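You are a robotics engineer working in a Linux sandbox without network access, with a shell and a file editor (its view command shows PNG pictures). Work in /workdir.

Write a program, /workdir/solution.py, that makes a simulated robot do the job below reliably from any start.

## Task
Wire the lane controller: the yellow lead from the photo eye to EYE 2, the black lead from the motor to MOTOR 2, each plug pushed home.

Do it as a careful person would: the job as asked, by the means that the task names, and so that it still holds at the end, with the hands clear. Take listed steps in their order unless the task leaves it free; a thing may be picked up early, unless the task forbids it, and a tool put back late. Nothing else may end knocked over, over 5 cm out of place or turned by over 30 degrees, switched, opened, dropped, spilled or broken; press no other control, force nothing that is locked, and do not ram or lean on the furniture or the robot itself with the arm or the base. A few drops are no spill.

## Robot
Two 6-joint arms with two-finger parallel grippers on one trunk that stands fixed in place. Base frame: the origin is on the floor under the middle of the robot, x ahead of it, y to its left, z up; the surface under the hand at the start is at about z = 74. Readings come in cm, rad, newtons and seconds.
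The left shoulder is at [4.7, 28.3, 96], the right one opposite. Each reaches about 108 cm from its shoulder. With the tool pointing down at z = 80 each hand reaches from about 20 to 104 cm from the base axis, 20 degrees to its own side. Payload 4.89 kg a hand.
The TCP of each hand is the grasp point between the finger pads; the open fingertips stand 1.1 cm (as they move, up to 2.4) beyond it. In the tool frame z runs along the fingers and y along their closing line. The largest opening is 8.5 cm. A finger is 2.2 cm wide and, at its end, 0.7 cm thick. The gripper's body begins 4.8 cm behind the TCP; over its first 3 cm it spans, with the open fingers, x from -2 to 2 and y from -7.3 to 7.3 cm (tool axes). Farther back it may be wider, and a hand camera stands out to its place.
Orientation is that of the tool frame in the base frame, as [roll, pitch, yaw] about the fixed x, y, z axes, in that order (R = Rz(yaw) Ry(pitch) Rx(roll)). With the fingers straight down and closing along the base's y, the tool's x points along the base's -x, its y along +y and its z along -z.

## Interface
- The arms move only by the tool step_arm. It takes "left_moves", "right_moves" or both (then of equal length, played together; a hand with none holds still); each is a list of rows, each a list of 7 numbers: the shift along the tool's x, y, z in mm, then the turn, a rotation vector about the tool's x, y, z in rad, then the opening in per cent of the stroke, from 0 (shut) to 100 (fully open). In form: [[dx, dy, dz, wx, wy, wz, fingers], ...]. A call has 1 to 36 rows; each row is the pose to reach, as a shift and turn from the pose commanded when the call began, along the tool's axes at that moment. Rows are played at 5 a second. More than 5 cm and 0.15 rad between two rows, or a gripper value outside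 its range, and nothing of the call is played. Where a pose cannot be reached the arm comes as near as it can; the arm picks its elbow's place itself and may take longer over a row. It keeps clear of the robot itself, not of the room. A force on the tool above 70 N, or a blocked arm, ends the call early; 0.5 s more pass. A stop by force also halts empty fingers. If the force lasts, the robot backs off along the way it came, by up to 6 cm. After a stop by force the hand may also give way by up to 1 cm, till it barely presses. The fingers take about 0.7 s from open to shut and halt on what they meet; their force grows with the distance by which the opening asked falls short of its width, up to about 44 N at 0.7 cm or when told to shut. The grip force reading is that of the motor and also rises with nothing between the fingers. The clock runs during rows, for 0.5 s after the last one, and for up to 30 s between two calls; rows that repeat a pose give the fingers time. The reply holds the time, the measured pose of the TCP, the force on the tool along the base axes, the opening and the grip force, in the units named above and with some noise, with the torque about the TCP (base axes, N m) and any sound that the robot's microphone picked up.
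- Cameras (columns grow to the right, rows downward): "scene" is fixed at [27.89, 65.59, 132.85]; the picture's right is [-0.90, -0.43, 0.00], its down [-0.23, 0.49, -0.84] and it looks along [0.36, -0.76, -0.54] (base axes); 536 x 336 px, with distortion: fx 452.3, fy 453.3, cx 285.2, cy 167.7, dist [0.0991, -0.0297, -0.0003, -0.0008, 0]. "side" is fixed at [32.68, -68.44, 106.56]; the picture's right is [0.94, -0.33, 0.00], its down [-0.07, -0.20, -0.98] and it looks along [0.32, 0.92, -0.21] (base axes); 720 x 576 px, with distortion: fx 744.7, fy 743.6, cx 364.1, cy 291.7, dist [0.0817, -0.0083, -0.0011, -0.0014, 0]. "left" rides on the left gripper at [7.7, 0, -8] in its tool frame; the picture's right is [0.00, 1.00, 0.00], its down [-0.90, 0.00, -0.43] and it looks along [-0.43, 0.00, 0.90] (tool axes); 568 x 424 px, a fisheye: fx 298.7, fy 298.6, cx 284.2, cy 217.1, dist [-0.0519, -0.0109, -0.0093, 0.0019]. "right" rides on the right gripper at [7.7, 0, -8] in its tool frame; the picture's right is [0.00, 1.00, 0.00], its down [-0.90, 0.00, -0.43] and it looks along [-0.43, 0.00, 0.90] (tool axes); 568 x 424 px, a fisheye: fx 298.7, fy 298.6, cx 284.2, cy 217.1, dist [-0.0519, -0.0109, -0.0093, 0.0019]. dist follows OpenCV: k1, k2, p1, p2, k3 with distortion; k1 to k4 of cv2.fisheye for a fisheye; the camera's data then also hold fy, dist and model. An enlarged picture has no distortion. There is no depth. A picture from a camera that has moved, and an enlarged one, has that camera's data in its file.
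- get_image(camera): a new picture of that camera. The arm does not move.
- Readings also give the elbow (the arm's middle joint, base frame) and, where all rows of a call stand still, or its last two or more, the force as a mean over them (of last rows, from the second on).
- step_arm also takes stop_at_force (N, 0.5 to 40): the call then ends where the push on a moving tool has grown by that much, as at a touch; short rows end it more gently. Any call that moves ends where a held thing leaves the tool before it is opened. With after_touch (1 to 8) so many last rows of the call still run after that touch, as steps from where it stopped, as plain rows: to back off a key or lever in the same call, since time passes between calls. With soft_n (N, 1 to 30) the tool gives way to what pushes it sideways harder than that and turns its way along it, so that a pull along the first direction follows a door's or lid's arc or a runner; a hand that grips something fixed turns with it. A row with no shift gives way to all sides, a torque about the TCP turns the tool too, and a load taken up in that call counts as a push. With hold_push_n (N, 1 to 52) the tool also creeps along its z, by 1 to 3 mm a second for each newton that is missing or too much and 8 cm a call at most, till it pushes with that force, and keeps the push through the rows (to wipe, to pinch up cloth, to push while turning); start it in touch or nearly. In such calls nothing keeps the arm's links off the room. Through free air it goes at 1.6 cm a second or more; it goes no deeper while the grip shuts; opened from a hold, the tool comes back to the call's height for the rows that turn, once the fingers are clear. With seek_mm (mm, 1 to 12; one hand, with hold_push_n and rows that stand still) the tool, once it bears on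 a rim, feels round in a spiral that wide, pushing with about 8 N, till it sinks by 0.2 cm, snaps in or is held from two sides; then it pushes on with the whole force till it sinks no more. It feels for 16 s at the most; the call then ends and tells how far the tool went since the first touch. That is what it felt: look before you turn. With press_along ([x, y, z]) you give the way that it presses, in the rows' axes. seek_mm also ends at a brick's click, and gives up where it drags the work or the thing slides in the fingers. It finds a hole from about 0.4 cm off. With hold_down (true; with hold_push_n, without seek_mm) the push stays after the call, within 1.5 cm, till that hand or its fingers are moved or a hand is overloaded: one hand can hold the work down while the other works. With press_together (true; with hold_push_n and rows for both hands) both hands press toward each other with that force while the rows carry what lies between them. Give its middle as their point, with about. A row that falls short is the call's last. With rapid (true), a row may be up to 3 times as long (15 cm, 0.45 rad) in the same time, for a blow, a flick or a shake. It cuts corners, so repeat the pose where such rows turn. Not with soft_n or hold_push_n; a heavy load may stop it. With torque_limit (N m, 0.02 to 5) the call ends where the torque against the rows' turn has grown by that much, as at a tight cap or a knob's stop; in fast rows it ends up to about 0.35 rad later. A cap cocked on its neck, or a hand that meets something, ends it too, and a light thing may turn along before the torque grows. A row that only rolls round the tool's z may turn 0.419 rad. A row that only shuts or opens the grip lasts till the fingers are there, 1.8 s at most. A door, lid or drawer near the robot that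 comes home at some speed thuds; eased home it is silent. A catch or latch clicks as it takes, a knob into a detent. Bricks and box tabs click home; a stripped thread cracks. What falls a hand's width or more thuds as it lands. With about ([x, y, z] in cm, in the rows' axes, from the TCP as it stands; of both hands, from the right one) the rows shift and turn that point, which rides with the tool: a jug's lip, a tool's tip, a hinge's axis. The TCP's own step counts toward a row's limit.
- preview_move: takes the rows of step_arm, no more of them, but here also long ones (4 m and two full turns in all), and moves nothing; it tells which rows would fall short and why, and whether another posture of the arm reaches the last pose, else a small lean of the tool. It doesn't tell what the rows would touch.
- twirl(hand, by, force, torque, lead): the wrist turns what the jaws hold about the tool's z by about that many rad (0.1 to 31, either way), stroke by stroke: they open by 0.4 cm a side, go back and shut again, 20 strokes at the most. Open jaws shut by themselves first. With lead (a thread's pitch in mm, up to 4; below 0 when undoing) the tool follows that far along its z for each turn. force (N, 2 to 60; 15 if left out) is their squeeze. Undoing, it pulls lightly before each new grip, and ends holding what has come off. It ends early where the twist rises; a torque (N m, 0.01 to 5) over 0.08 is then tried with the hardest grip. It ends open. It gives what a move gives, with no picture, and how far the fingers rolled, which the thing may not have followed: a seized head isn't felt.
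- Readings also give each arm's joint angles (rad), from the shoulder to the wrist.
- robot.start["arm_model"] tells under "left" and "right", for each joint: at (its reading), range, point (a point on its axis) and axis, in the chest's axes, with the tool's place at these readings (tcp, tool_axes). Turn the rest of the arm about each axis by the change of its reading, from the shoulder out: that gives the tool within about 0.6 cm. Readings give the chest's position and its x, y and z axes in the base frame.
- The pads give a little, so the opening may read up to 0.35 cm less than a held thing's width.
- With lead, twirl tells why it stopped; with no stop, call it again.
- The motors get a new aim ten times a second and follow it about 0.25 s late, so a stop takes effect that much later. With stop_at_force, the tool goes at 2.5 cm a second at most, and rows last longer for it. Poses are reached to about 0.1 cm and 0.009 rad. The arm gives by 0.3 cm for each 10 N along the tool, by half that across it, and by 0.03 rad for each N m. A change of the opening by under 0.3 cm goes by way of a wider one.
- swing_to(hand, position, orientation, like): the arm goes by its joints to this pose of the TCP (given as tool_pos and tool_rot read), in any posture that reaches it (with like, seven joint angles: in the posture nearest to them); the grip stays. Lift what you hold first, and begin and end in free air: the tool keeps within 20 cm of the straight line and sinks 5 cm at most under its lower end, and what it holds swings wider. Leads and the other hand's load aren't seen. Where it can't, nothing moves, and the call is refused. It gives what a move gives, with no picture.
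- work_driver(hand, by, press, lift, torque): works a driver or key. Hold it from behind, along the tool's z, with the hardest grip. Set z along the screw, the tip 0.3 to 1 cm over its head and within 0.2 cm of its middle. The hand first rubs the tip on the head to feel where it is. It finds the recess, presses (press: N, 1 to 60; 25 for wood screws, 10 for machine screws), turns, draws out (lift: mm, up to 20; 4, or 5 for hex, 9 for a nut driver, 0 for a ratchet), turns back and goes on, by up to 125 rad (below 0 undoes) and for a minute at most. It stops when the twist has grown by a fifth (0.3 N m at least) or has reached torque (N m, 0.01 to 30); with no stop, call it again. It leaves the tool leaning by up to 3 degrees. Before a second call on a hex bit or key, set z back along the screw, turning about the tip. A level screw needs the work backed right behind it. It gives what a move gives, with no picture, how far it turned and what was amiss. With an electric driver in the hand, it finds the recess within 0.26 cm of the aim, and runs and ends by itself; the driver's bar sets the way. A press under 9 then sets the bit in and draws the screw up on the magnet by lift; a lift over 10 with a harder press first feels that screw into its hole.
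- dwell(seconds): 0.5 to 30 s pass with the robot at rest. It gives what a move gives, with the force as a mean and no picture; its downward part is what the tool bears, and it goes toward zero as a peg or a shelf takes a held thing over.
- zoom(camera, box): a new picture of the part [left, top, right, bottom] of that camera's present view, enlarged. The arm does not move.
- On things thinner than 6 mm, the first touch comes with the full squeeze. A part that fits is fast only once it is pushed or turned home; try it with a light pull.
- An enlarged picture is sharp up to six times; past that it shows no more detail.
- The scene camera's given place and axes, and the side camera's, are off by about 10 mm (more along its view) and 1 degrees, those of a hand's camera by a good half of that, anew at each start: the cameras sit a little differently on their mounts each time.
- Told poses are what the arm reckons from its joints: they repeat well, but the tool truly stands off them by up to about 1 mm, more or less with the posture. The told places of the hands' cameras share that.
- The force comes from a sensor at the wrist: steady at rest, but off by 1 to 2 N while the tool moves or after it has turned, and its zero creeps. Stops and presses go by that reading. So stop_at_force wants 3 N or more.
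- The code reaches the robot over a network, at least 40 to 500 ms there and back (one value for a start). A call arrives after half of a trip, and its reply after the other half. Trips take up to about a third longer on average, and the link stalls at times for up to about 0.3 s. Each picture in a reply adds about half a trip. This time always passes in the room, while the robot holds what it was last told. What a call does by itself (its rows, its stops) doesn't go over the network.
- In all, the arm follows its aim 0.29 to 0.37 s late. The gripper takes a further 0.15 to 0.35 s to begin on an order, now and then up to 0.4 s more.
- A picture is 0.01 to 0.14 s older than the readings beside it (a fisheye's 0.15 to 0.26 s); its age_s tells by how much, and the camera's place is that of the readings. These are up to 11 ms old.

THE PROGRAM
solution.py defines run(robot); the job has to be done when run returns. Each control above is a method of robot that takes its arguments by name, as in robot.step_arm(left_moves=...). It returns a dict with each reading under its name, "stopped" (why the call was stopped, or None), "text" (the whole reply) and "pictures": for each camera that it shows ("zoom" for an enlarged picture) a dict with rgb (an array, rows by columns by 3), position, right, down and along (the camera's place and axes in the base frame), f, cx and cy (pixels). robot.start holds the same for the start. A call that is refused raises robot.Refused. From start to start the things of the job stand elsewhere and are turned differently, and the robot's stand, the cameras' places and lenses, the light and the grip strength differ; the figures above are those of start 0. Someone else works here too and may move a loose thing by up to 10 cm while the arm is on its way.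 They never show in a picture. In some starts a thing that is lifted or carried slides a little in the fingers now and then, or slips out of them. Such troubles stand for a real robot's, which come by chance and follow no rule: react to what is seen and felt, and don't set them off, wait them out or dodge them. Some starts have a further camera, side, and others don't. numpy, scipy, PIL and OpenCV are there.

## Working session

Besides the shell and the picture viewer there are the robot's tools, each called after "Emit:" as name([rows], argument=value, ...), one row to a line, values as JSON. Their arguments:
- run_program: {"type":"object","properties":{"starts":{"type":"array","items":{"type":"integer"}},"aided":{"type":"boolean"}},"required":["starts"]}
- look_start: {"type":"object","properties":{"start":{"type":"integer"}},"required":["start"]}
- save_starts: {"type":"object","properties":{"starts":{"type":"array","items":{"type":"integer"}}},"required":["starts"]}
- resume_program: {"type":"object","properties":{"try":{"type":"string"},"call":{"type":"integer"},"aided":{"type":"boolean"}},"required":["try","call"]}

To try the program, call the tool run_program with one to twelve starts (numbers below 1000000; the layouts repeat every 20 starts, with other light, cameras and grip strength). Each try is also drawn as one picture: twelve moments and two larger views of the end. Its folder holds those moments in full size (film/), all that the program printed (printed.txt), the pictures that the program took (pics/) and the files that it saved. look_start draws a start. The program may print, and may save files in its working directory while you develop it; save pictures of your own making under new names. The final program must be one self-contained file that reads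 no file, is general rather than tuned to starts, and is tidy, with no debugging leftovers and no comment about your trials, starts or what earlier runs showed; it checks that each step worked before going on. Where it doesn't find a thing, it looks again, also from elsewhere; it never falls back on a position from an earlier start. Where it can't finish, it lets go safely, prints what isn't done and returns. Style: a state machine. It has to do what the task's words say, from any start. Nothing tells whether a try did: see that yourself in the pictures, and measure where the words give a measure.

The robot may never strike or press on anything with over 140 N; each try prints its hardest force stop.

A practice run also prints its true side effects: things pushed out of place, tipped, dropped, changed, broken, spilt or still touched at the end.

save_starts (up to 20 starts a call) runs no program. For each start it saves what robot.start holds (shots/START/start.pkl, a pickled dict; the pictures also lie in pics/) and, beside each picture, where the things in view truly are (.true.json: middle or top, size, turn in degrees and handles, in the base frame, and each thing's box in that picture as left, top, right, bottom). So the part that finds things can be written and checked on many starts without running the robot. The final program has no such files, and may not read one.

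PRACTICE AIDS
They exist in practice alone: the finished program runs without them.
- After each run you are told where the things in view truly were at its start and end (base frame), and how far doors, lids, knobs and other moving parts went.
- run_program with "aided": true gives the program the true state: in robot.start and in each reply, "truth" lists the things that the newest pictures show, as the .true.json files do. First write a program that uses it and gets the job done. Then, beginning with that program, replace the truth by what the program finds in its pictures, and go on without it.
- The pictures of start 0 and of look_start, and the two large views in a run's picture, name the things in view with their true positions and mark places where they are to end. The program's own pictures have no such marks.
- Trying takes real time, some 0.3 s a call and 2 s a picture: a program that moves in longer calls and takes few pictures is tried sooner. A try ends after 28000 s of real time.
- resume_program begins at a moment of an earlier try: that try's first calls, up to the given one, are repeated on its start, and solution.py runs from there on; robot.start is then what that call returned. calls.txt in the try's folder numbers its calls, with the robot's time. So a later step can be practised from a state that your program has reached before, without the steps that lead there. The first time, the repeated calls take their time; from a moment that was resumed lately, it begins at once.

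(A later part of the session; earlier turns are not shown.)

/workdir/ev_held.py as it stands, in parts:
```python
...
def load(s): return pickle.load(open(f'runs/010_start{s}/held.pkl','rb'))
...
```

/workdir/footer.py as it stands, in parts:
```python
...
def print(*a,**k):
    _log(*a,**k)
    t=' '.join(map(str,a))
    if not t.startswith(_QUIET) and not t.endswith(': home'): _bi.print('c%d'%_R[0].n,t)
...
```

Emit:
run_program(starts=[6012,6013,6014,6015,6016,6017,6018,6019,6020,6021,6022,6023], aided=false)

```text
start 6012: the program ran to its end; ended at 261 s after 164 calls; force stops 0; side effects: none; picture: runs/027_start6012/film.png
truly, at the start (base frame, cm): yellow lead middle [55.5, 19.1, 74.3]; yellow plug middle [68.2, 20.4, 74.8], turned -123.0 degrees; yellow plug middle [59.5, 7.0, 74.8], turned -123.0 degrees; black lead middle [56.6, -16.3, 74.3]; black plug middle [64.2, -27.3, 74.8], turned -103.0 degrees; black plug middle [68.3, -9.8, 74.8], turned -103.0 degrees
truly, at the end (base frame, cm): yellow lead middle [68.4, 13.7, 76.5]; yellow plug middle [77.5, 24.0, 78.0], turned -90.0 degrees; yellow plug middle [77.5, 3.5, 78.0], turned -90.0 degrees; black lead middle [67.5, -16.9, 76.0]; black plug middle [77.4, -25.0, 78.0], turned -90.0 degrees; black plug middle [77.4, -8.8, 78.0], turned -90.0 degrees
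socket of the photo eye at [79.04 23.85 77.99], heading 0.0 deg
socket of EYE 2 at [78.98  3.34 78.03], heading -0.1 deg
yellow plug for the photo eye at [68.22 20.27 74.78], heading -33 deg
pushed with 24 N to 0.09 cm from home, and it snapped in
the plug in the photo eye stands 0.08 cm from home
yellow plug for EYE 2 at [59.74  6.81 74.8 ], heading -49 deg
pushed with 23 N to 0.04 cm from home, and it snapped in
the plug in EYE 2 stands 0.02 cm from home
socket of the motor at [ 79.13 -25.1   77.76], heading 0.3 deg
socket of MOTOR 2 at [79.06 -8.92 77.79], heading 0.2 deg
black plug for the motor at [ 64.47 -27.39  74.52], heading -13 deg
pushed with 25 N to -0.00 cm from home, and it snapped in
the plug in the motor stands 0.14 cm from home
pushed with 23 N to 0.12 cm from home
the plug in the motor stands -0.04 cm from home
black plug for MOTOR 2 at [68.64 -9.79 74.58], heading -2 deg
pushed with 22 N to -0.04 cm from home, and it snapped in
the plug in MOTOR 2 stands -0.06 cm from home
the plug in the motor stands -0.00 cm from home
the plug in the photo eye stands 0.09 cm from home
pushed with 22 N to 0.06 cm from home
the plug in the photo eye stands 0.08 cm from home
the plug in EYE 2 stands 0.05 cm from home
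the plug in the motor stands -0.04 cm from home
the plug in MOTOR 2 stands -0.03 cm from home
yellow plug in the photo eye: home
yellow plug in EYE 2: home
black plug in the motor: home
black plug in MOTOR 2: home

start 6013: the program ran to its end; ended at 266 s after 151 calls; force stops 0; side effects: none; picture: runs/027_start6013/film.png
truly, at the start (base frame, cm): yellow lead middle [71.0, 13.2, 74.3]; yellow plug middle [82.7, 18.3, 74.8], turned -105.0 degrees; yellow plug middle [78.5, 2.9, 74.8], turned -105.0 degrees; black lead middle [63.7, -9.3, 74.3]; black plug middle [76.5, -13.2, 74.8], turned -65.0 degrees; black plug middle [69.0, 3.1, 74.8], turned -65.0 degrees
truly, at the end (base frame, cm): yellow lead middle [73.4, 13.8, 76.3]; yellow plug middle [82.5, 24.0, 78.0], turned -90.0 degrees; yellow plug middle [82.5, 3.5, 78.0], turned -90.0 degrees; black lead middle [72.5, -16.9, 76.0]; black plug middle [82.4, -25.0, 78.0], turned -90.0 degrees; black plug middle [82.4, -8.8, 78.0], turned -90.0 degrees
socket of the photo eye at [84.09 23.89 78.06], heading 0.1 deg
socket of EYE 2 at [84.14  3.38 78.  ], heading 0.0 deg
yellow plug for the photo eye at [82.78 18.23 74.85], heading -15 deg
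drawing the yellow lead into the open
yellow plug for the photo eye at [73.39 23.4  74.85], heading -6 deg
pushed with 22 N to -0.06 cm from home, and it snapped in
the plug in the photo eye stands 0.02 cm from home
yellow plug for EYE 2 at [76.11  5.84 74.8 ], heading -15 deg
pushed with 24 N to -0.08 cm from home, and it snapped in
the plug in EYE 2 stands 0.05 cm from home
socket of the motor at [ 84.23 -25.02  77.86], heading 0.4 deg
socket of MOTOR 2 at [84.17 -8.86 77.93], heading 0.2 deg
black plug for the motor at [ 76.86 -13.18  74.63], heading 25 deg
pushed with 25 N to -0.05 cm from home, and it snapped in
the plug in the motor stands -0.04 cm from home
black plug for MOTOR 2 at [69.5   1.98 74.7 ], heading 59 deg
pushed with 22 N to -0.14 cm from home, and it snapped in
the plug in MOTOR 2 stands -0.04 cm from home
the plug in the motor stands -0.05 cm from home
the plug in the photo eye stands 0.02 cm from home
the plug in EYE 2 stands 0.06 cm from home
yellow plug in the photo eye: home
yellow plug in EYE 2: home
black plug in the motor: home
black plug in MOTOR 2: home

start 6014: the program ran to its end; ended at 407 s after 250 calls; force stops 0; side effects: none; picture: runs/027_start6014/film.png
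truly, at the start (base frame, cm): yellow lead middle [52.6, 10.2, 74.3]; yellow plug middle [57.9, 21.8, 74.8], turned -63.0 degrees; yellow plug middle [65.1, 7.5, 74.8], turned -63.0 degrees; black lead middle [57.2, -10.0, 74.3]; black plug middle [64.8, -21.0, 74.8], turned -103.0 degrees; black plug middle [68.9, -3.5, 74.8], turned -103.0 degrees
truly, at the end (base frame, cm): yellow lead middle [63.6, 23.3, 75.9]; yellow plug middle [72.5, 34.0, 78.0], turned -90.0 degrees; yellow plug middle [72.5, 13.5, 78.0], turned -91.0 degrees; black lead middle [62.5, -6.9, 76.0]; black plug middle [72.4, -15.0, 78.0], turned -90.0 degrees; black plug middle [72.4, 1.2, 78.0], turned -90.0 degrees
socket of the photo eye at [73.93 34.1  78.12], heading 0.2 deg
socket of EYE 2 at [74.   13.59 78.09], heading 0.0 deg
yellow plug for the photo eye at [57.85 21.82 74.91], heading 27 deg
pushed with 24 N to -0.04 cm from home, and it snapped in
the plug in the photo eye stands -0.04 cm from home
yellow plug for EYE 2 at [64.19 10.26 74.88], heading -42 deg
pushed with 26 N to -0.03 cm from home, and it snapped in
the plug in EYE 2 stands 0.01 cm from home
socket of the motor at [ 73.91 -14.88  77.92], heading 0.0 deg
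socket of MOTOR 2 at [73.95  1.32 77.9 ], heading -0.0 deg
black plug for the motor at [ 64.86 -20.91  74.69], heading -13 deg
pushed with 24 N to -0.02 cm from home, and it snapped in
the plug in the motor stands -0.03 cm from home
black plug for MOTOR 2 at [68.95 -3.2  74.67], heading -23 deg
pushed with 25 N to 0.01 cm from home, and it snapped in
the plug in MOTOR 2 stands -0.07 cm from home
the plug in the motor stands -0.08 cm from home
no plug in the photo eye
drawing the yellow lead into the open
yellow plug for the photo eye at [74.66 33.94 74.7 ], heading -3 deg
drawing the yellow lead into the open
drawing the yellow lead into the open
drawing the yellow lead into the open
yellow plug for the photo eye at [70.94 33.74 74.73], heading -10 deg
pushed with 26 N to -0.08 cm from home, and it snapped in
the plug in the photo eye stands -0.04 cm from home
the plug in EYE 2 stands -0.01 cm from home
the plug in the motor stands -0.01 cm from home
the plug in MOTOR 2 stands -0.06 cm from home
yellow plug in the photo eye: home
yellow plug in EYE 2: home
black plug in the motor: home
black plug in MOTOR 2: home

start 6015: the program ran to its end; ended at 276 s after 163 calls; force stops 0; side effects: none; picture: runs/027_start6015/film.png
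truly, at the start (base frame, cm): yellow lead middle [54.7, 16.9, 74.3]; yellow plug middle [67.0, 20.4, 74.8], turned -113.0 degrees; yellow plug middle [60.7, 5.7, 74.8], turned -113.0 degrees; black lead middle [51.9, -9.6, 74.3]; black plug middle [62.9, -17.3, 74.8], turned -83.0 degrees; black plug middle [60.7, 0.6, 74.8], turned -83.0 degrees
truly, at the end (base frame, cm): yellow lead middle [68.4, 13.7, 76.5]; yellow plug middle [77.5, 24.0, 78.0], turned -90.0 degrees; yellow plug middle [77.5, 3.5, 78.0], turned -90.0 degrees; black lead middle [67.5, -16.9, 76.0]; black plug middle [77.4, -25.0, 78.0], turned -90.0 degrees; black plug middle [77.4, -8.8, 78.0], turned -90.0 degrees
socket of the photo eye at [78.91 23.98 78.05], heading 0.2 deg
socket of EYE 2 at [78.96  3.45 78.03], heading 0.0 deg
yellow plug for the photo eye at [66.8  20.38 74.87], heading -23 deg
pushed with 24 N to -0.05 cm from home, and it snapped in
the plug in the photo eye stands -0.05 cm from home
yellow plug for EYE 2 at [60.99  5.61 74.86], heading -47 deg
pushed with 26 N to -0.06 cm from home, and it snapped in
the plug in EYE 2 stands -0.00 cm from home
socket of the motor at [ 79.02 -25.12  78.02], heading -0.1 deg
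socket of MOTOR 2 at [79.01 -8.93 78.04], heading -0.1 deg
black plug for the motor at [ 63.04 -17.38  74.81], heading 7 deg
the plug slid in the fingers on its way to the hole
pushed with 25 N to -0.08 cm from home, and it snapped in
the plug in the motor stands -0.20 cm from home
black plug for MOTOR 2 at [61.56 -0.58 74.82], heading 57 deg
pushed with 26 N to -0.12 cm from home, and it snapped in
the plug in MOTOR 2 stands -0.08 cm from home
the plug in the motor stands -0.10 cm from home
the plug in the photo eye stands -0.04 cm from home
the plug in EYE 2 stands -0.00 cm from home
yellow plug in the photo eye: home
yellow plug in EYE 2: home
black plug in the motor: home
black plug in MOTOR 2: home

start 6016: the program ran to its end; ended at 222 s after 139 calls; force stops 0; side effects: none; picture: runs/027_start6016/film.png
truly, at the start (base frame, cm): yellow lead middle [59.8, 16.6, 74.3]; yellow plug middle [70.7, 23.2, 74.8], turned -97.0 degrees; yellow plug middle [68.7, 7.4, 74.8], turned -97.0 degrees; black lead middle [52.1, -10.2, 74.3]; black plug middle [61.6, -19.6, 74.8], turned -92.0 degrees; black plug middle [62.3, -1.6, 74.8], turned -92.0 degrees
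truly, at the end (base frame, cm): yellow lead middle [68.4, 13.8, 76.4]; yellow plug middle [77.5, 24.0, 78.0], turned -90.0 degrees; yellow plug middle [77.5, 3.5, 78.0], turned -90.0 degrees; black lead middle [67.5, -16.9, 76.0]; black plug middle [77.4, -25.0, 78.0], turned -90.0 degrees; black plug middle [77.4, -8.8, 78.0], turned -90.0 degrees
socket of the photo eye at [78.98 23.98 78.07], heading 0.1 deg
socket of EYE 2 at [79.02  3.45 78.02], heading 0.1 deg
yellow plug for the photo eye at [70.63 23.19 74.85], heading -7 deg
pushed with 23 N to -0.06 cm from home, and it snapped in
the plug in the photo eye stands -0.01 cm from home
yellow plug for EYE 2 at [68.73  7.36 74.79], heading -14 deg
pushed with 24 N to -0.04 cm from home, and it snapped in
the plug in EYE 2 stands 0.03 cm from home
socket of the motor at [ 79.01 -25.08  77.83], heading -0.0 deg
socket of MOTOR 2 at [78.94 -8.87 77.86], heading 0.0 deg
black plug for the motor at [ 61.66 -19.69  74.6 ], heading -2 deg
pushed with 23 N to -0.11 cm from home, and it snapped in
the plug in the motor stands -0.05 cm from home
black plug for MOTOR 2 at [62.89 -2.41 74.64], heading 45 deg
pushed with 24 N to -0.18 cm from home, and it snapped in
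the plug in MOTOR 2 stands 0.03 cm from home
the plug in the motor stands -0.08 cm from home
the plug in the photo eye stands 0.01 cm from home
the plug in EYE 2 stands -0.02 cm from home
yellow plug in the photo eye: home
yellow plug in EYE 2: home
black plug in the motor: home
black plug in MOTOR 2: home

start 6017: the program ran to its end; ended at 606 s after 422 calls; force stops 0; side effects: none; picture: runs/027_start6017/film.png
truly, at the start (base frame, cm): yellow lead middle [49.2, 17.6, 74.3]; yellow plug middle [61.4, 21.4, 74.8], turned -112.0 degrees; yellow plug middle [55.5, 6.5, 74.8], turned -112.0 degrees; black lead middle [54.0, -4.9, 74.3]; black plug middle [61.6, -15.9, 74.8], turned -103.0 degrees; black plug middle [65.7, 1.6, 74.8], turned -103.0 degrees
truly, at the end (base frame, cm): yellow lead middle [63.3, 19.1, 76.6]; yellow plug middle [72.3, 29.1, 78.1], turned -93.0 degrees; yellow plug middle [72.5, 8.5, 78.0], turned -90.0 degrees; black lead middle [62.5, -11.9, 76.0]; black plug middle [72.4, -20.0, 78.0], turned -90.0 degrees; black plug middle [72.4, -3.8, 78.0], turned -90.0 degrees
socket of the photo eye at [74.03 29.   78.04], heading 0.1 deg
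socket of EYE 2 at [74.07  8.51 78.04], heading 0.0 deg
yellow plug for the photo eye at [61.37 21.44 74.8 ], heading -22 deg
pushed with 24 N to -0.07 cm from home, and it snapped in
no plug in the photo eye
drawing the yellow lead into the open
yellow plug for the photo eye at [56.09  7.04 74.83], heading -61 deg
pushed with 14 N to 5.47 cm from home
pushed with 15 N to 5.47 cm from home
pushed with 15 N to 5.49 cm from home
pushed with 15 N to 5.54 cm from home
pushed with 15 N to 5.52 cm from home
pushed with 15 N to 5.54 cm from home
drawing the yellow lead into the open
drawing the yellow lead into the open
drawing the yellow lead into the open
drawing the yellow lead into the open
drawing the yellow lead into the open
drawing the yellow lead into the open
yellow plug for the photo eye at [65.22 22.49 74.83], heading 15 deg
pushed with 14 N to 4.42 cm from home
pushed with 13 N to 4.33 cm from home
pushed with 16 N to 5.51 cm from home
pushed with 15 N to 5.56 cm from home
pushed with 16 N to 5.51 cm from home
pushed with 17 N to 5.57 cm from home
yellow plug for the photo eye at [74.52 28.89 74.84], heading -3 deg
drawing the yellow lead into the open
yellow plug for the photo eye at [74.53 28.86 74.85], heading -3 deg
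drawing the yellow lead into the open
gave up in find: too many tries
yellow plug for EYE 2 at [65.16 22.93 74.83], heading 14 deg
pushed with 24 N to -0.01 cm from home, and it snapped in
the plug in EYE 2 stands 0.00 cm from home
socket of the motor at [ 74.02 -20.13  77.94], heading -0.1 deg
socket of MOTOR 2 at [74.07 -3.89 77.92], heading -0.0 deg
black plug for the motor at [ 61.71 -16.05  74.72], heading -13 deg
pushed with 23 N to -0.17 cm from home, and it snapped in
the plug in the motor stands -0.09 cm from home
black plug for MOTOR 2 at [65.99  0.91 74.7 ], heading 16 deg
pushed with 23 N to -0.10 cm from home, and it snapped in
the plug in MOTOR 2 stands -0.04 cm from home
the plug in the motor stands -0.08 cm from home
the plug in EYE 2 stands -0.02 cm from home
yellow plug in the photo eye: NOT DONE
yellow plug in EYE 2: home
black plug in the motor: home
black plug in MOTOR 2: home

start 6018: the program ran to its end; ended at 207 s after 139 calls; force stops 0; side effects: none; picture: runs/027_start6018/film.png
truly, at the start (base frame, cm): yellow lead middle [63.8, 27.7, 74.3]; yellow plug middle [76.4, 29.9, 74.8], turned -119.0 degrees; yellow plug middle [68.6, 15.9, 74.8], turned -119.0 degrees; black lead middle [61.3, -11.6, 74.3]; black plug middle [73.8, -16.4, 74.8], turned -69.0 degrees; black plug middle [67.3, 0.4, 74.8], turned -69.0 degrees
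truly, at the end (base frame, cm): yellow lead middle [68.4, 23.7, 76.5]; yellow plug middle [77.5, 34.0, 78.0], turned -90.0 degrees; yellow plug middle [77.5, 13.5, 78.0], turned -90.0 degrees; black lead middle [67.5, -7.0, 76.0]; black plug middle [77.4, -15.0, 78.0], turned -90.0 degrees; black plug middle [77.4, 1.2, 78.0], turned -90.0 degrees
socket of the photo eye at [79.11 34.   77.95], heading -0.1 deg
socket of EYE 2 at [79.08 13.54 77.97], heading -0.1 deg
yellow plug for the photo eye at [76.4  29.86 74.72], heading -29 deg
pushed with 23 N to -0.13 cm from home, and it snapped in
the plug in the photo eye stands -0.01 cm from home
yellow plug for EYE 2 at [68.55 15.97 74.72], heading -19 deg
pushed with 25 N to -0.07 cm from home, and it snapped in
the plug in EYE 2 stands -0.06 cm from home
socket of the motor at [ 79.02 -14.97  77.94], heading 0.3 deg
socket of MOTOR 2 at [79.07  1.22 77.88], heading 0.1 deg
black plug for the motor at [ 74.01 -16.4   74.71], heading 21 deg
pushed with 24 N to -0.08 cm from home, and it snapped in
the plug in the motor stands -0.08 cm from home
black plug for MOTOR 2 at [67.44  0.66 74.68], heading 3 deg
pushed with 26 N to 0.00 cm from home, and it snapped in
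the plug in MOTOR 2 stands -0.10 cm from home
the plug in the motor stands -0.10 cm from home
the plug in the photo eye stands 0.00 cm from home
the plug in EYE 2 stands -0.09 cm from home
yellow plug in the photo eye: home
yellow plug in EYE 2: home
black plug in the motor: home
black plug in MOTOR 2: home

start 6019: the program ran to its end; ended at 234 s after 139 calls; force stops 0; side effects: none; picture: runs/027_start6019/film.png
truly, at the start (base frame, cm): yellow lead middle [48.1, 11.5, 74.3]; yellow plug middle [60.8, 13.1, 74.8], turned -122.0 degrees; yellow plug middle [52.3, -0.5, 74.8], turned -122.0 degrees; black lead middle [54.8, -19.2, 74.3]; black plug middle [61.4, -30.8, 74.8], turned -108.0 degrees; black plug middle [67.0, -13.7, 74.8], turned -108.0 degrees
truly, at the end (base frame, cm): yellow lead middle [63.4, 8.8, 76.5]; yellow plug middle [72.5, 19.0, 78.0], turned -90.0 degrees; yellow plug middle [72.5, -1.5, 78.0], turned -90.0 degrees; black lead middle [62.5, -21.9, 76.0]; black plug middle [72.4, -30.0, 78.0], turned -90.0 degrees; black plug middle [72.4, -13.8, 78.0], turned -90.0 degrees
socket of the photo eye at [74.07 19.01 78.21], heading 0.3 deg
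socket of EYE 2 at [74.12 -1.54 78.19], heading 0.2 deg
yellow plug for the photo eye at [60.8  13.11 74.98], heading -32 deg
pushed with 26 N to -0.04 cm from home, and it snapped in
the plug in the photo eye stands -0.02 cm from home
yellow plug for EYE 2 at [52.86 -0.46 74.97], heading -65 deg
pushed with 25 N to 0.01 cm from home, and it snapped in
the plug in EYE 2 stands 0.02 cm from home
socket of the motor at [ 74.09 -29.85  77.88], heading 0.1 deg
socket of MOTOR 2 at [ 74.03 -13.68  77.91], heading 0.1 deg
black plug for the motor at [ 61.61 -30.75  74.64], heading -18 deg
pushed with 27 N to -0.05 cm from home, and it snapped in
the plug in the motor stands -0.08 cm from home
black plug for MOTOR 2 at [ 67.09 -13.77  74.71], heading -9 deg
pushed with 26 N to -0.12 cm from home, and it snapped in
the plug in MOTOR 2 stands -0.04 cm from home
the plug in the motor stands -0.06 cm from home
the plug in the photo eye stands -0.04 cm from home
the plug in EYE 2 stands -0.00 cm from home
yellow plug in the photo eye: home
yellow plug in EYE 2: home
black plug in the motor: home
black plug in MOTOR 2: home

start 6020: the program ran to its end; ended at 239 s after 139 calls; force stops 0; side effects: none; picture: runs/027_start6020/film.png
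truly, at the start (base frame, cm): yellow lead middle [50.9, 19.0, 74.3]; yellow plug middle [63.5, 21.1, 74.8], turned -119.0 degrees; yellow plug middle [55.6, 7.1, 74.8], turned -119.0 degrees; black lead middle [57.8, -9.1, 74.3]; black plug middle [67.7, -18.1, 74.8], turned -90.0 degrees; black plug middle [67.7, -0.1, 74.8], turned -90.0 degrees
truly, at the end (base frame, cm): yellow lead middle [63.4, 18.7, 76.5]; yellow plug middle [72.5, 29.0, 78.0], turned -90.0 degrees; yellow plug middle [72.5, 8.5, 78.0], turned -90.0 degrees; black lead middle [62.5, -11.9, 76.0]; black plug middle [72.4, -20.0, 78.0], turned -90.0 degrees; black plug middle [72.4, -3.8, 78.0], turned -90.0 degrees
socket of the photo eye at [74.05 29.06 78.08], heading 0.2 deg
socket of EYE 2 at [74.1   8.56 78.07], heading 0.1 deg
yellow plug for the photo eye at [63.53 21.2  74.83], heading -29 deg
pushed with 24 N to -0.07 cm from home, and it snapped in
the plug in the photo eye stands 0.00 cm from home
yellow plug for EYE 2 at [56.11  7.52 74.84], heading -58 deg
pushed with 22 N to -0.07 cm from home, and it snapped in
the plug in EYE 2 stands -0.02 cm from home
socket of the motor at [ 74.18 -20.02  77.94], heading 0.0 deg
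socket of MOTOR 2 at [74.17 -3.81 77.95], heading 0.0 deg
black plug for the motor at [ 68.   -18.07  74.71], heading -0 deg
pushed with 24 N to -0.04 cm from home, and it snapped in
the plug in the motor stands -0.08 cm from home
black plug for MOTOR 2 at [68.02 -0.19 74.76], heading 6 deg
pushed with 26 N to -0.08 cm from home, and it snapped in
the plug in MOTOR 2 stands -0.07 cm from home
the plug in the motor stands -0.05 cm from home
the plug in the photo eye stands -0.03 cm from home
the plug in EYE 2 stands -0.03 cm from home
yellow plug in the photo eye: home
yellow plug in EYE 2: home
black plug in the motor: home
black plug in MOTOR 2: home

start 6021: the program ran to its end; ended at 672 s after 446 calls; force stops 0; side effects: none; picture: runs/027_start6021/film.png
truly, at the start (base frame, cm): yellow lead middle [56.3, 14.0, 74.3]; yellow plug middle [63.9, 24.3, 74.8], turned -75.0 degrees; yellow plug middle [68.0, 8.8, 74.8], turned -75.0 degrees; black lead middle [55.5, -10.3, 74.3]; black plug middle [68.5, -13.3, 74.8], turned -61.0 degrees; black plug middle [59.9, 2.4, 74.8], turned -61.0 degrees
truly, at the end (base frame, cm): yellow lead middle [63.6, 19.2, 75.9]; yellow plug middle [72.2, 29.2, 78.0], turned -96.0 degrees; yellow plug middle [72.5, 8.5, 78.0], turned -90.0 degrees; black lead middle [62.5, -11.9, 76.1]; black plug middle [72.4, -20.0, 78.0], turned -90.0 degrees; black plug middle [72.4, -3.8, 78.0], turned -90.0 degrees
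socket of the photo eye at [73.97 29.1  78.01], heading 0.0 deg
socket of EYE 2 at [73.92  8.61 78.05], heading -0.1 deg
yellow plug for the photo eye at [63.85 24.36 74.8 ], heading 15 deg
pushed with 26 N to -0.02 cm from home, and it snapped in
no plug in the photo eye
drawing the yellow lead into the open
yellow plug for the photo eye at [67.98  9.54 74.79], heading -18 deg
pushed with 15 N to 5.54 cm from home
pushed with 14 N to 5.55 cm from home
pushed with 14 N to 5.59 cm from home
pushed with 17 N to 5.55 cm from home
pushed with 14 N to 5.58 cm from home
pushed with 14 N to 5.60 cm from home
drawing the yellow lead into the open
yellow plug for the photo eye at [75.13 32.82 74.81], heading 0 deg
drawing the yellow lead into the open
drawing the yellow lead into the open
yellow plug for the photo eye at [68.04 21.29 74.79], heading 30 deg
pushed with 14 N to 4.48 cm from home
pushed with 14 N to 5.57 cm from home
pushed with 14 N to 5.57 cm from home
pushed with 14 N to 5.62 cm from home
pushed with 14 N to 5.62 cm from home
pushed with 13 N to 5.60 cm from home
yellow plug for the photo eye at [74.44 29.04 74.81], heading -3 deg
drawing the yellow lead into the open
yellow plug for the photo eye at [74.47 29.05 74.81], heading -3 deg
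drawing the yellow lead into the open
drawing the yellow lead into the open
drawing the yellow lead into the open
drawing the yellow lead into the open
gave up in find: too many tries
yellow plug for EYE 2 at [65.4  22.07 74.83], heading 13 deg
pushed with 23 N to -0.08 cm from home, and it snapped in
the plug in EYE 2 stands 0.00 cm from home
socket of the motor at [ 73.89 -19.9   77.93], heading -0.4 deg
socket of MOTOR 2 at [73.85 -3.67 77.94], heading -0.2 deg
black plug for the motor at [ 68.62 -13.2   74.7 ], heading 28 deg
pushed with 26 N to 0.02 cm from home, and it snapped in
the plug in the motor stands 0.01 cm from home
black plug for MOTOR 2 at [60.02  2.47 74.73], heading 37 deg
pushed with 22 N to 0.02 cm from home, and it snapped in
the plug in MOTOR 2 stands -0.03 cm from home
the plug in the motor stands -0.05 cm from home
the plug in EYE 2 stands 0.02 cm from home
yellow plug in the photo eye: NOT DONE
yellow plug in EYE 2: home
black plug in the motor: home
black plug in MOTOR 2: home

start 6022: the program ran to its end; ended at 284 s after 150 calls; force stops 0; side effects: none; picture: runs/027_start6022/film.png
truly, at the start (base frame, cm): yellow lead middle [62.4, 13.3, 74.3]; yellow plug middle [74.1, 18.3, 74.8], turned -106.0 degrees; yellow plug middle [69.8, 2.9, 74.8], turned -106.0 degrees; black lead middle [72.4, -13.9, 74.3]; black plug middle [85.1, -18.1, 74.8], turned -66.0 degrees; black plug middle [77.8, -1.6, 74.8], turned -66.0 degrees
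truly, at the end (base frame, cm): yellow lead middle [73.4, 13.7, 76.5]; yellow plug middle [82.5, 24.0, 78.0], turned -90.0 degrees; yellow plug middle [82.5, 3.5, 78.0], turned -90.0 degrees; black lead middle [72.5, -16.9, 76.0]; black plug middle [82.4, -25.0, 78.0], turned -90.0 degrees; black plug middle [82.4, -8.8, 78.0], turned -90.0 degrees
socket of the photo eye at [84.04 23.92 78.07], heading -0.0 deg
socket of EYE 2 at [84.03  3.42 78.08], heading 0.0 deg
yellow plug for the photo eye at [74.06 18.22 74.83], heading -16 deg
pushed with 27 N to -0.03 cm from home, and it snapped in
the plug in the photo eye stands -0.02 cm from home
yellow plug for EYE 2 at [70.03  3.09 74.82], heading -40 deg
pushed with 25 N to -0.09 cm from home, and it snapped in
the plug in EYE 2 stands -0.03 cm from home
socket of the motor at [ 84.04 -25.11  77.87], heading -0.0 deg
socket of MOTOR 2 at [84.07 -8.92 77.84], heading 0.0 deg
black plug for the motor at [ 85.28 -18.11  74.65], heading 24 deg
drawing the black lead into the open
black plug for the motor at [ 73.22 -24.45  74.64], heading 22 deg
pushed with 28 N to -0.09 cm from home, and it snapped in
the plug in the motor stands -0.07 cm from home
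black plug for MOTOR 2 at [74.12 -7.02 74.63], heading 10 deg
pushed with 28 N to -0.06 cm from home, and it snapped in
the plug in MOTOR 2 stands -0.09 cm from home
the plug in the motor stands -0.12 cm from home
the plug in the photo eye stands -0.03 cm from home
the plug in EYE 2 stands -0.03 cm from home
yellow plug in the photo eye: home
yellow plug in EYE 2: home
black plug in the motor: home
black plug in MOTOR 2: home

start 6023: the program ran to its end; ended at 262 s after 139 calls; force stops 0; side effects: none; picture: runs/027_start6023/film.png
truly, at the start (base frame, cm): yellow lead middle [55.7, 14.9, 74.3]; yellow plug middle [65.6, 23.0, 74.8], turned -90.0 degrees; yellow plug middle [65.7, 7.0, 74.8], turned -90.0 degrees; black lead middle [63.4, -11.5, 74.3]; black plug middle [75.0, -18.1, 74.8], turned -77.0 degrees; black plug middle [71.0, -0.5, 74.8], turned -77.0 degrees
truly, at the end (base frame, cm): yellow lead middle [73.4, 23.7, 76.4]; yellow plug middle [82.5, 34.0, 78.0], turned -90.0 degrees; yellow plug middle [82.5, 13.5, 78.0], turned -90.0 degrees; black lead middle [72.5, -6.9, 76.0]; black plug middle [82.4, -15.0, 78.0], turned -90.0 degrees; black plug middle [82.4, 1.2, 78.0], turned -90.0 degrees
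socket of the photo eye at [83.91 34.02 78.04], heading 0.0 deg
socket of EYE 2 at [83.9  13.53 78.06], heading 0.0 deg
yellow plug for the photo eye at [65.4  23.01 74.82], heading 0 deg
pushed with 23 N to -0.04 cm from home, and it snapped in
the plug in the photo eye stands -0.01 cm from home
yellow plug for EYE 2 at [66.22  9.1  74.83], heading -71 deg
pushed with 23 N to -0.09 cm from home, and it snapped in
the plug in EYE 2 stands 0.04 cm from home
socket of the motor at [ 83.83 -14.98  77.95], heading 0.0 deg
socket of MOTOR 2 at [83.83  1.2  77.96], heading 0.0 deg
black plug for the motor at [ 75.07 -18.02  74.71], heading 13 deg
pushed with 24 N to -0.09 cm from home, and it snapped in
the plug in the motor stands -0.09 cm from home
black plug for MOTOR 2 at [71.03 -0.25 74.75], heading 3 deg
pushed with 24 N to -0.10 cm from home, and it snapped in
the plug in MOTOR 2 stands -0.09 cm from home
the plug in the motor stands -0.08 cm from home
the plug in the photo eye stands 0.01 cm from home
the plug in EYE 2 stands 0.00 cm from home
yellow plug in the photo eye: home
yellow plug in EYE 2: home
black plug in the motor: home
black plug in MOTOR 2: home
```

```bash
cd /workdir && cmp main.py solution.py && cat > ev5.py <<'EOF'
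"""Re-run the seated check on every recorded check picture of plain runs."""
import glob,json,re,numpy as np,cv2,sys
from PIL import Image
import main as M
from main import *
def pic(f):
    j=json.load(open(f[:-4]+'.json')); j['rgb']=np.array(Image.open(f).convert('RGB')); return j
for s in (6017,6021,6014):
    d=f'runs/027_start{s}'
    z=sorted(glob.glob(d+'/pics/*.png')); print(s,[f.split('/')[-1][:-4] for f in z[14:26]])
print([f.split('/')[-1][:-4] for f in sorted(glob.glob('runs/027_start6014/pics/*.png'))[48:62]])
EOF
python3 ev5.py
```

```text
6017 ['022_zoom', '024_zoom', '026_zoom', '029_left', '030_zoom', '031_zoom', '034_zoom', '038_zoom', '040_zoom', '043_zoom', '056_zoom', '058_left']
6021 ['022_zoom', '025_zoom', '027_zoom', '030_left', '031_zoom', '032_zoom', '034_zoom', '038_zoom', '041_zoom', '043_zoom', '056_zoom', '059_left']
6014 ['022_zoom', '025_zoom', '027_zoom', '030_left', '031_zoom', '032_zoom', '034_zoom', '038_zoom', '041_zoom', '043_zoom', '057_zoom', '059_left']
['119_zoom', '121_zoom', '133_zoom', '135_right', '136_zoom', '139_zoom', '142_zoom', '145_zoom', '147_zoom', '159_zoom', '161_zoom', '164_zoom', '167_left', '169_left']
```

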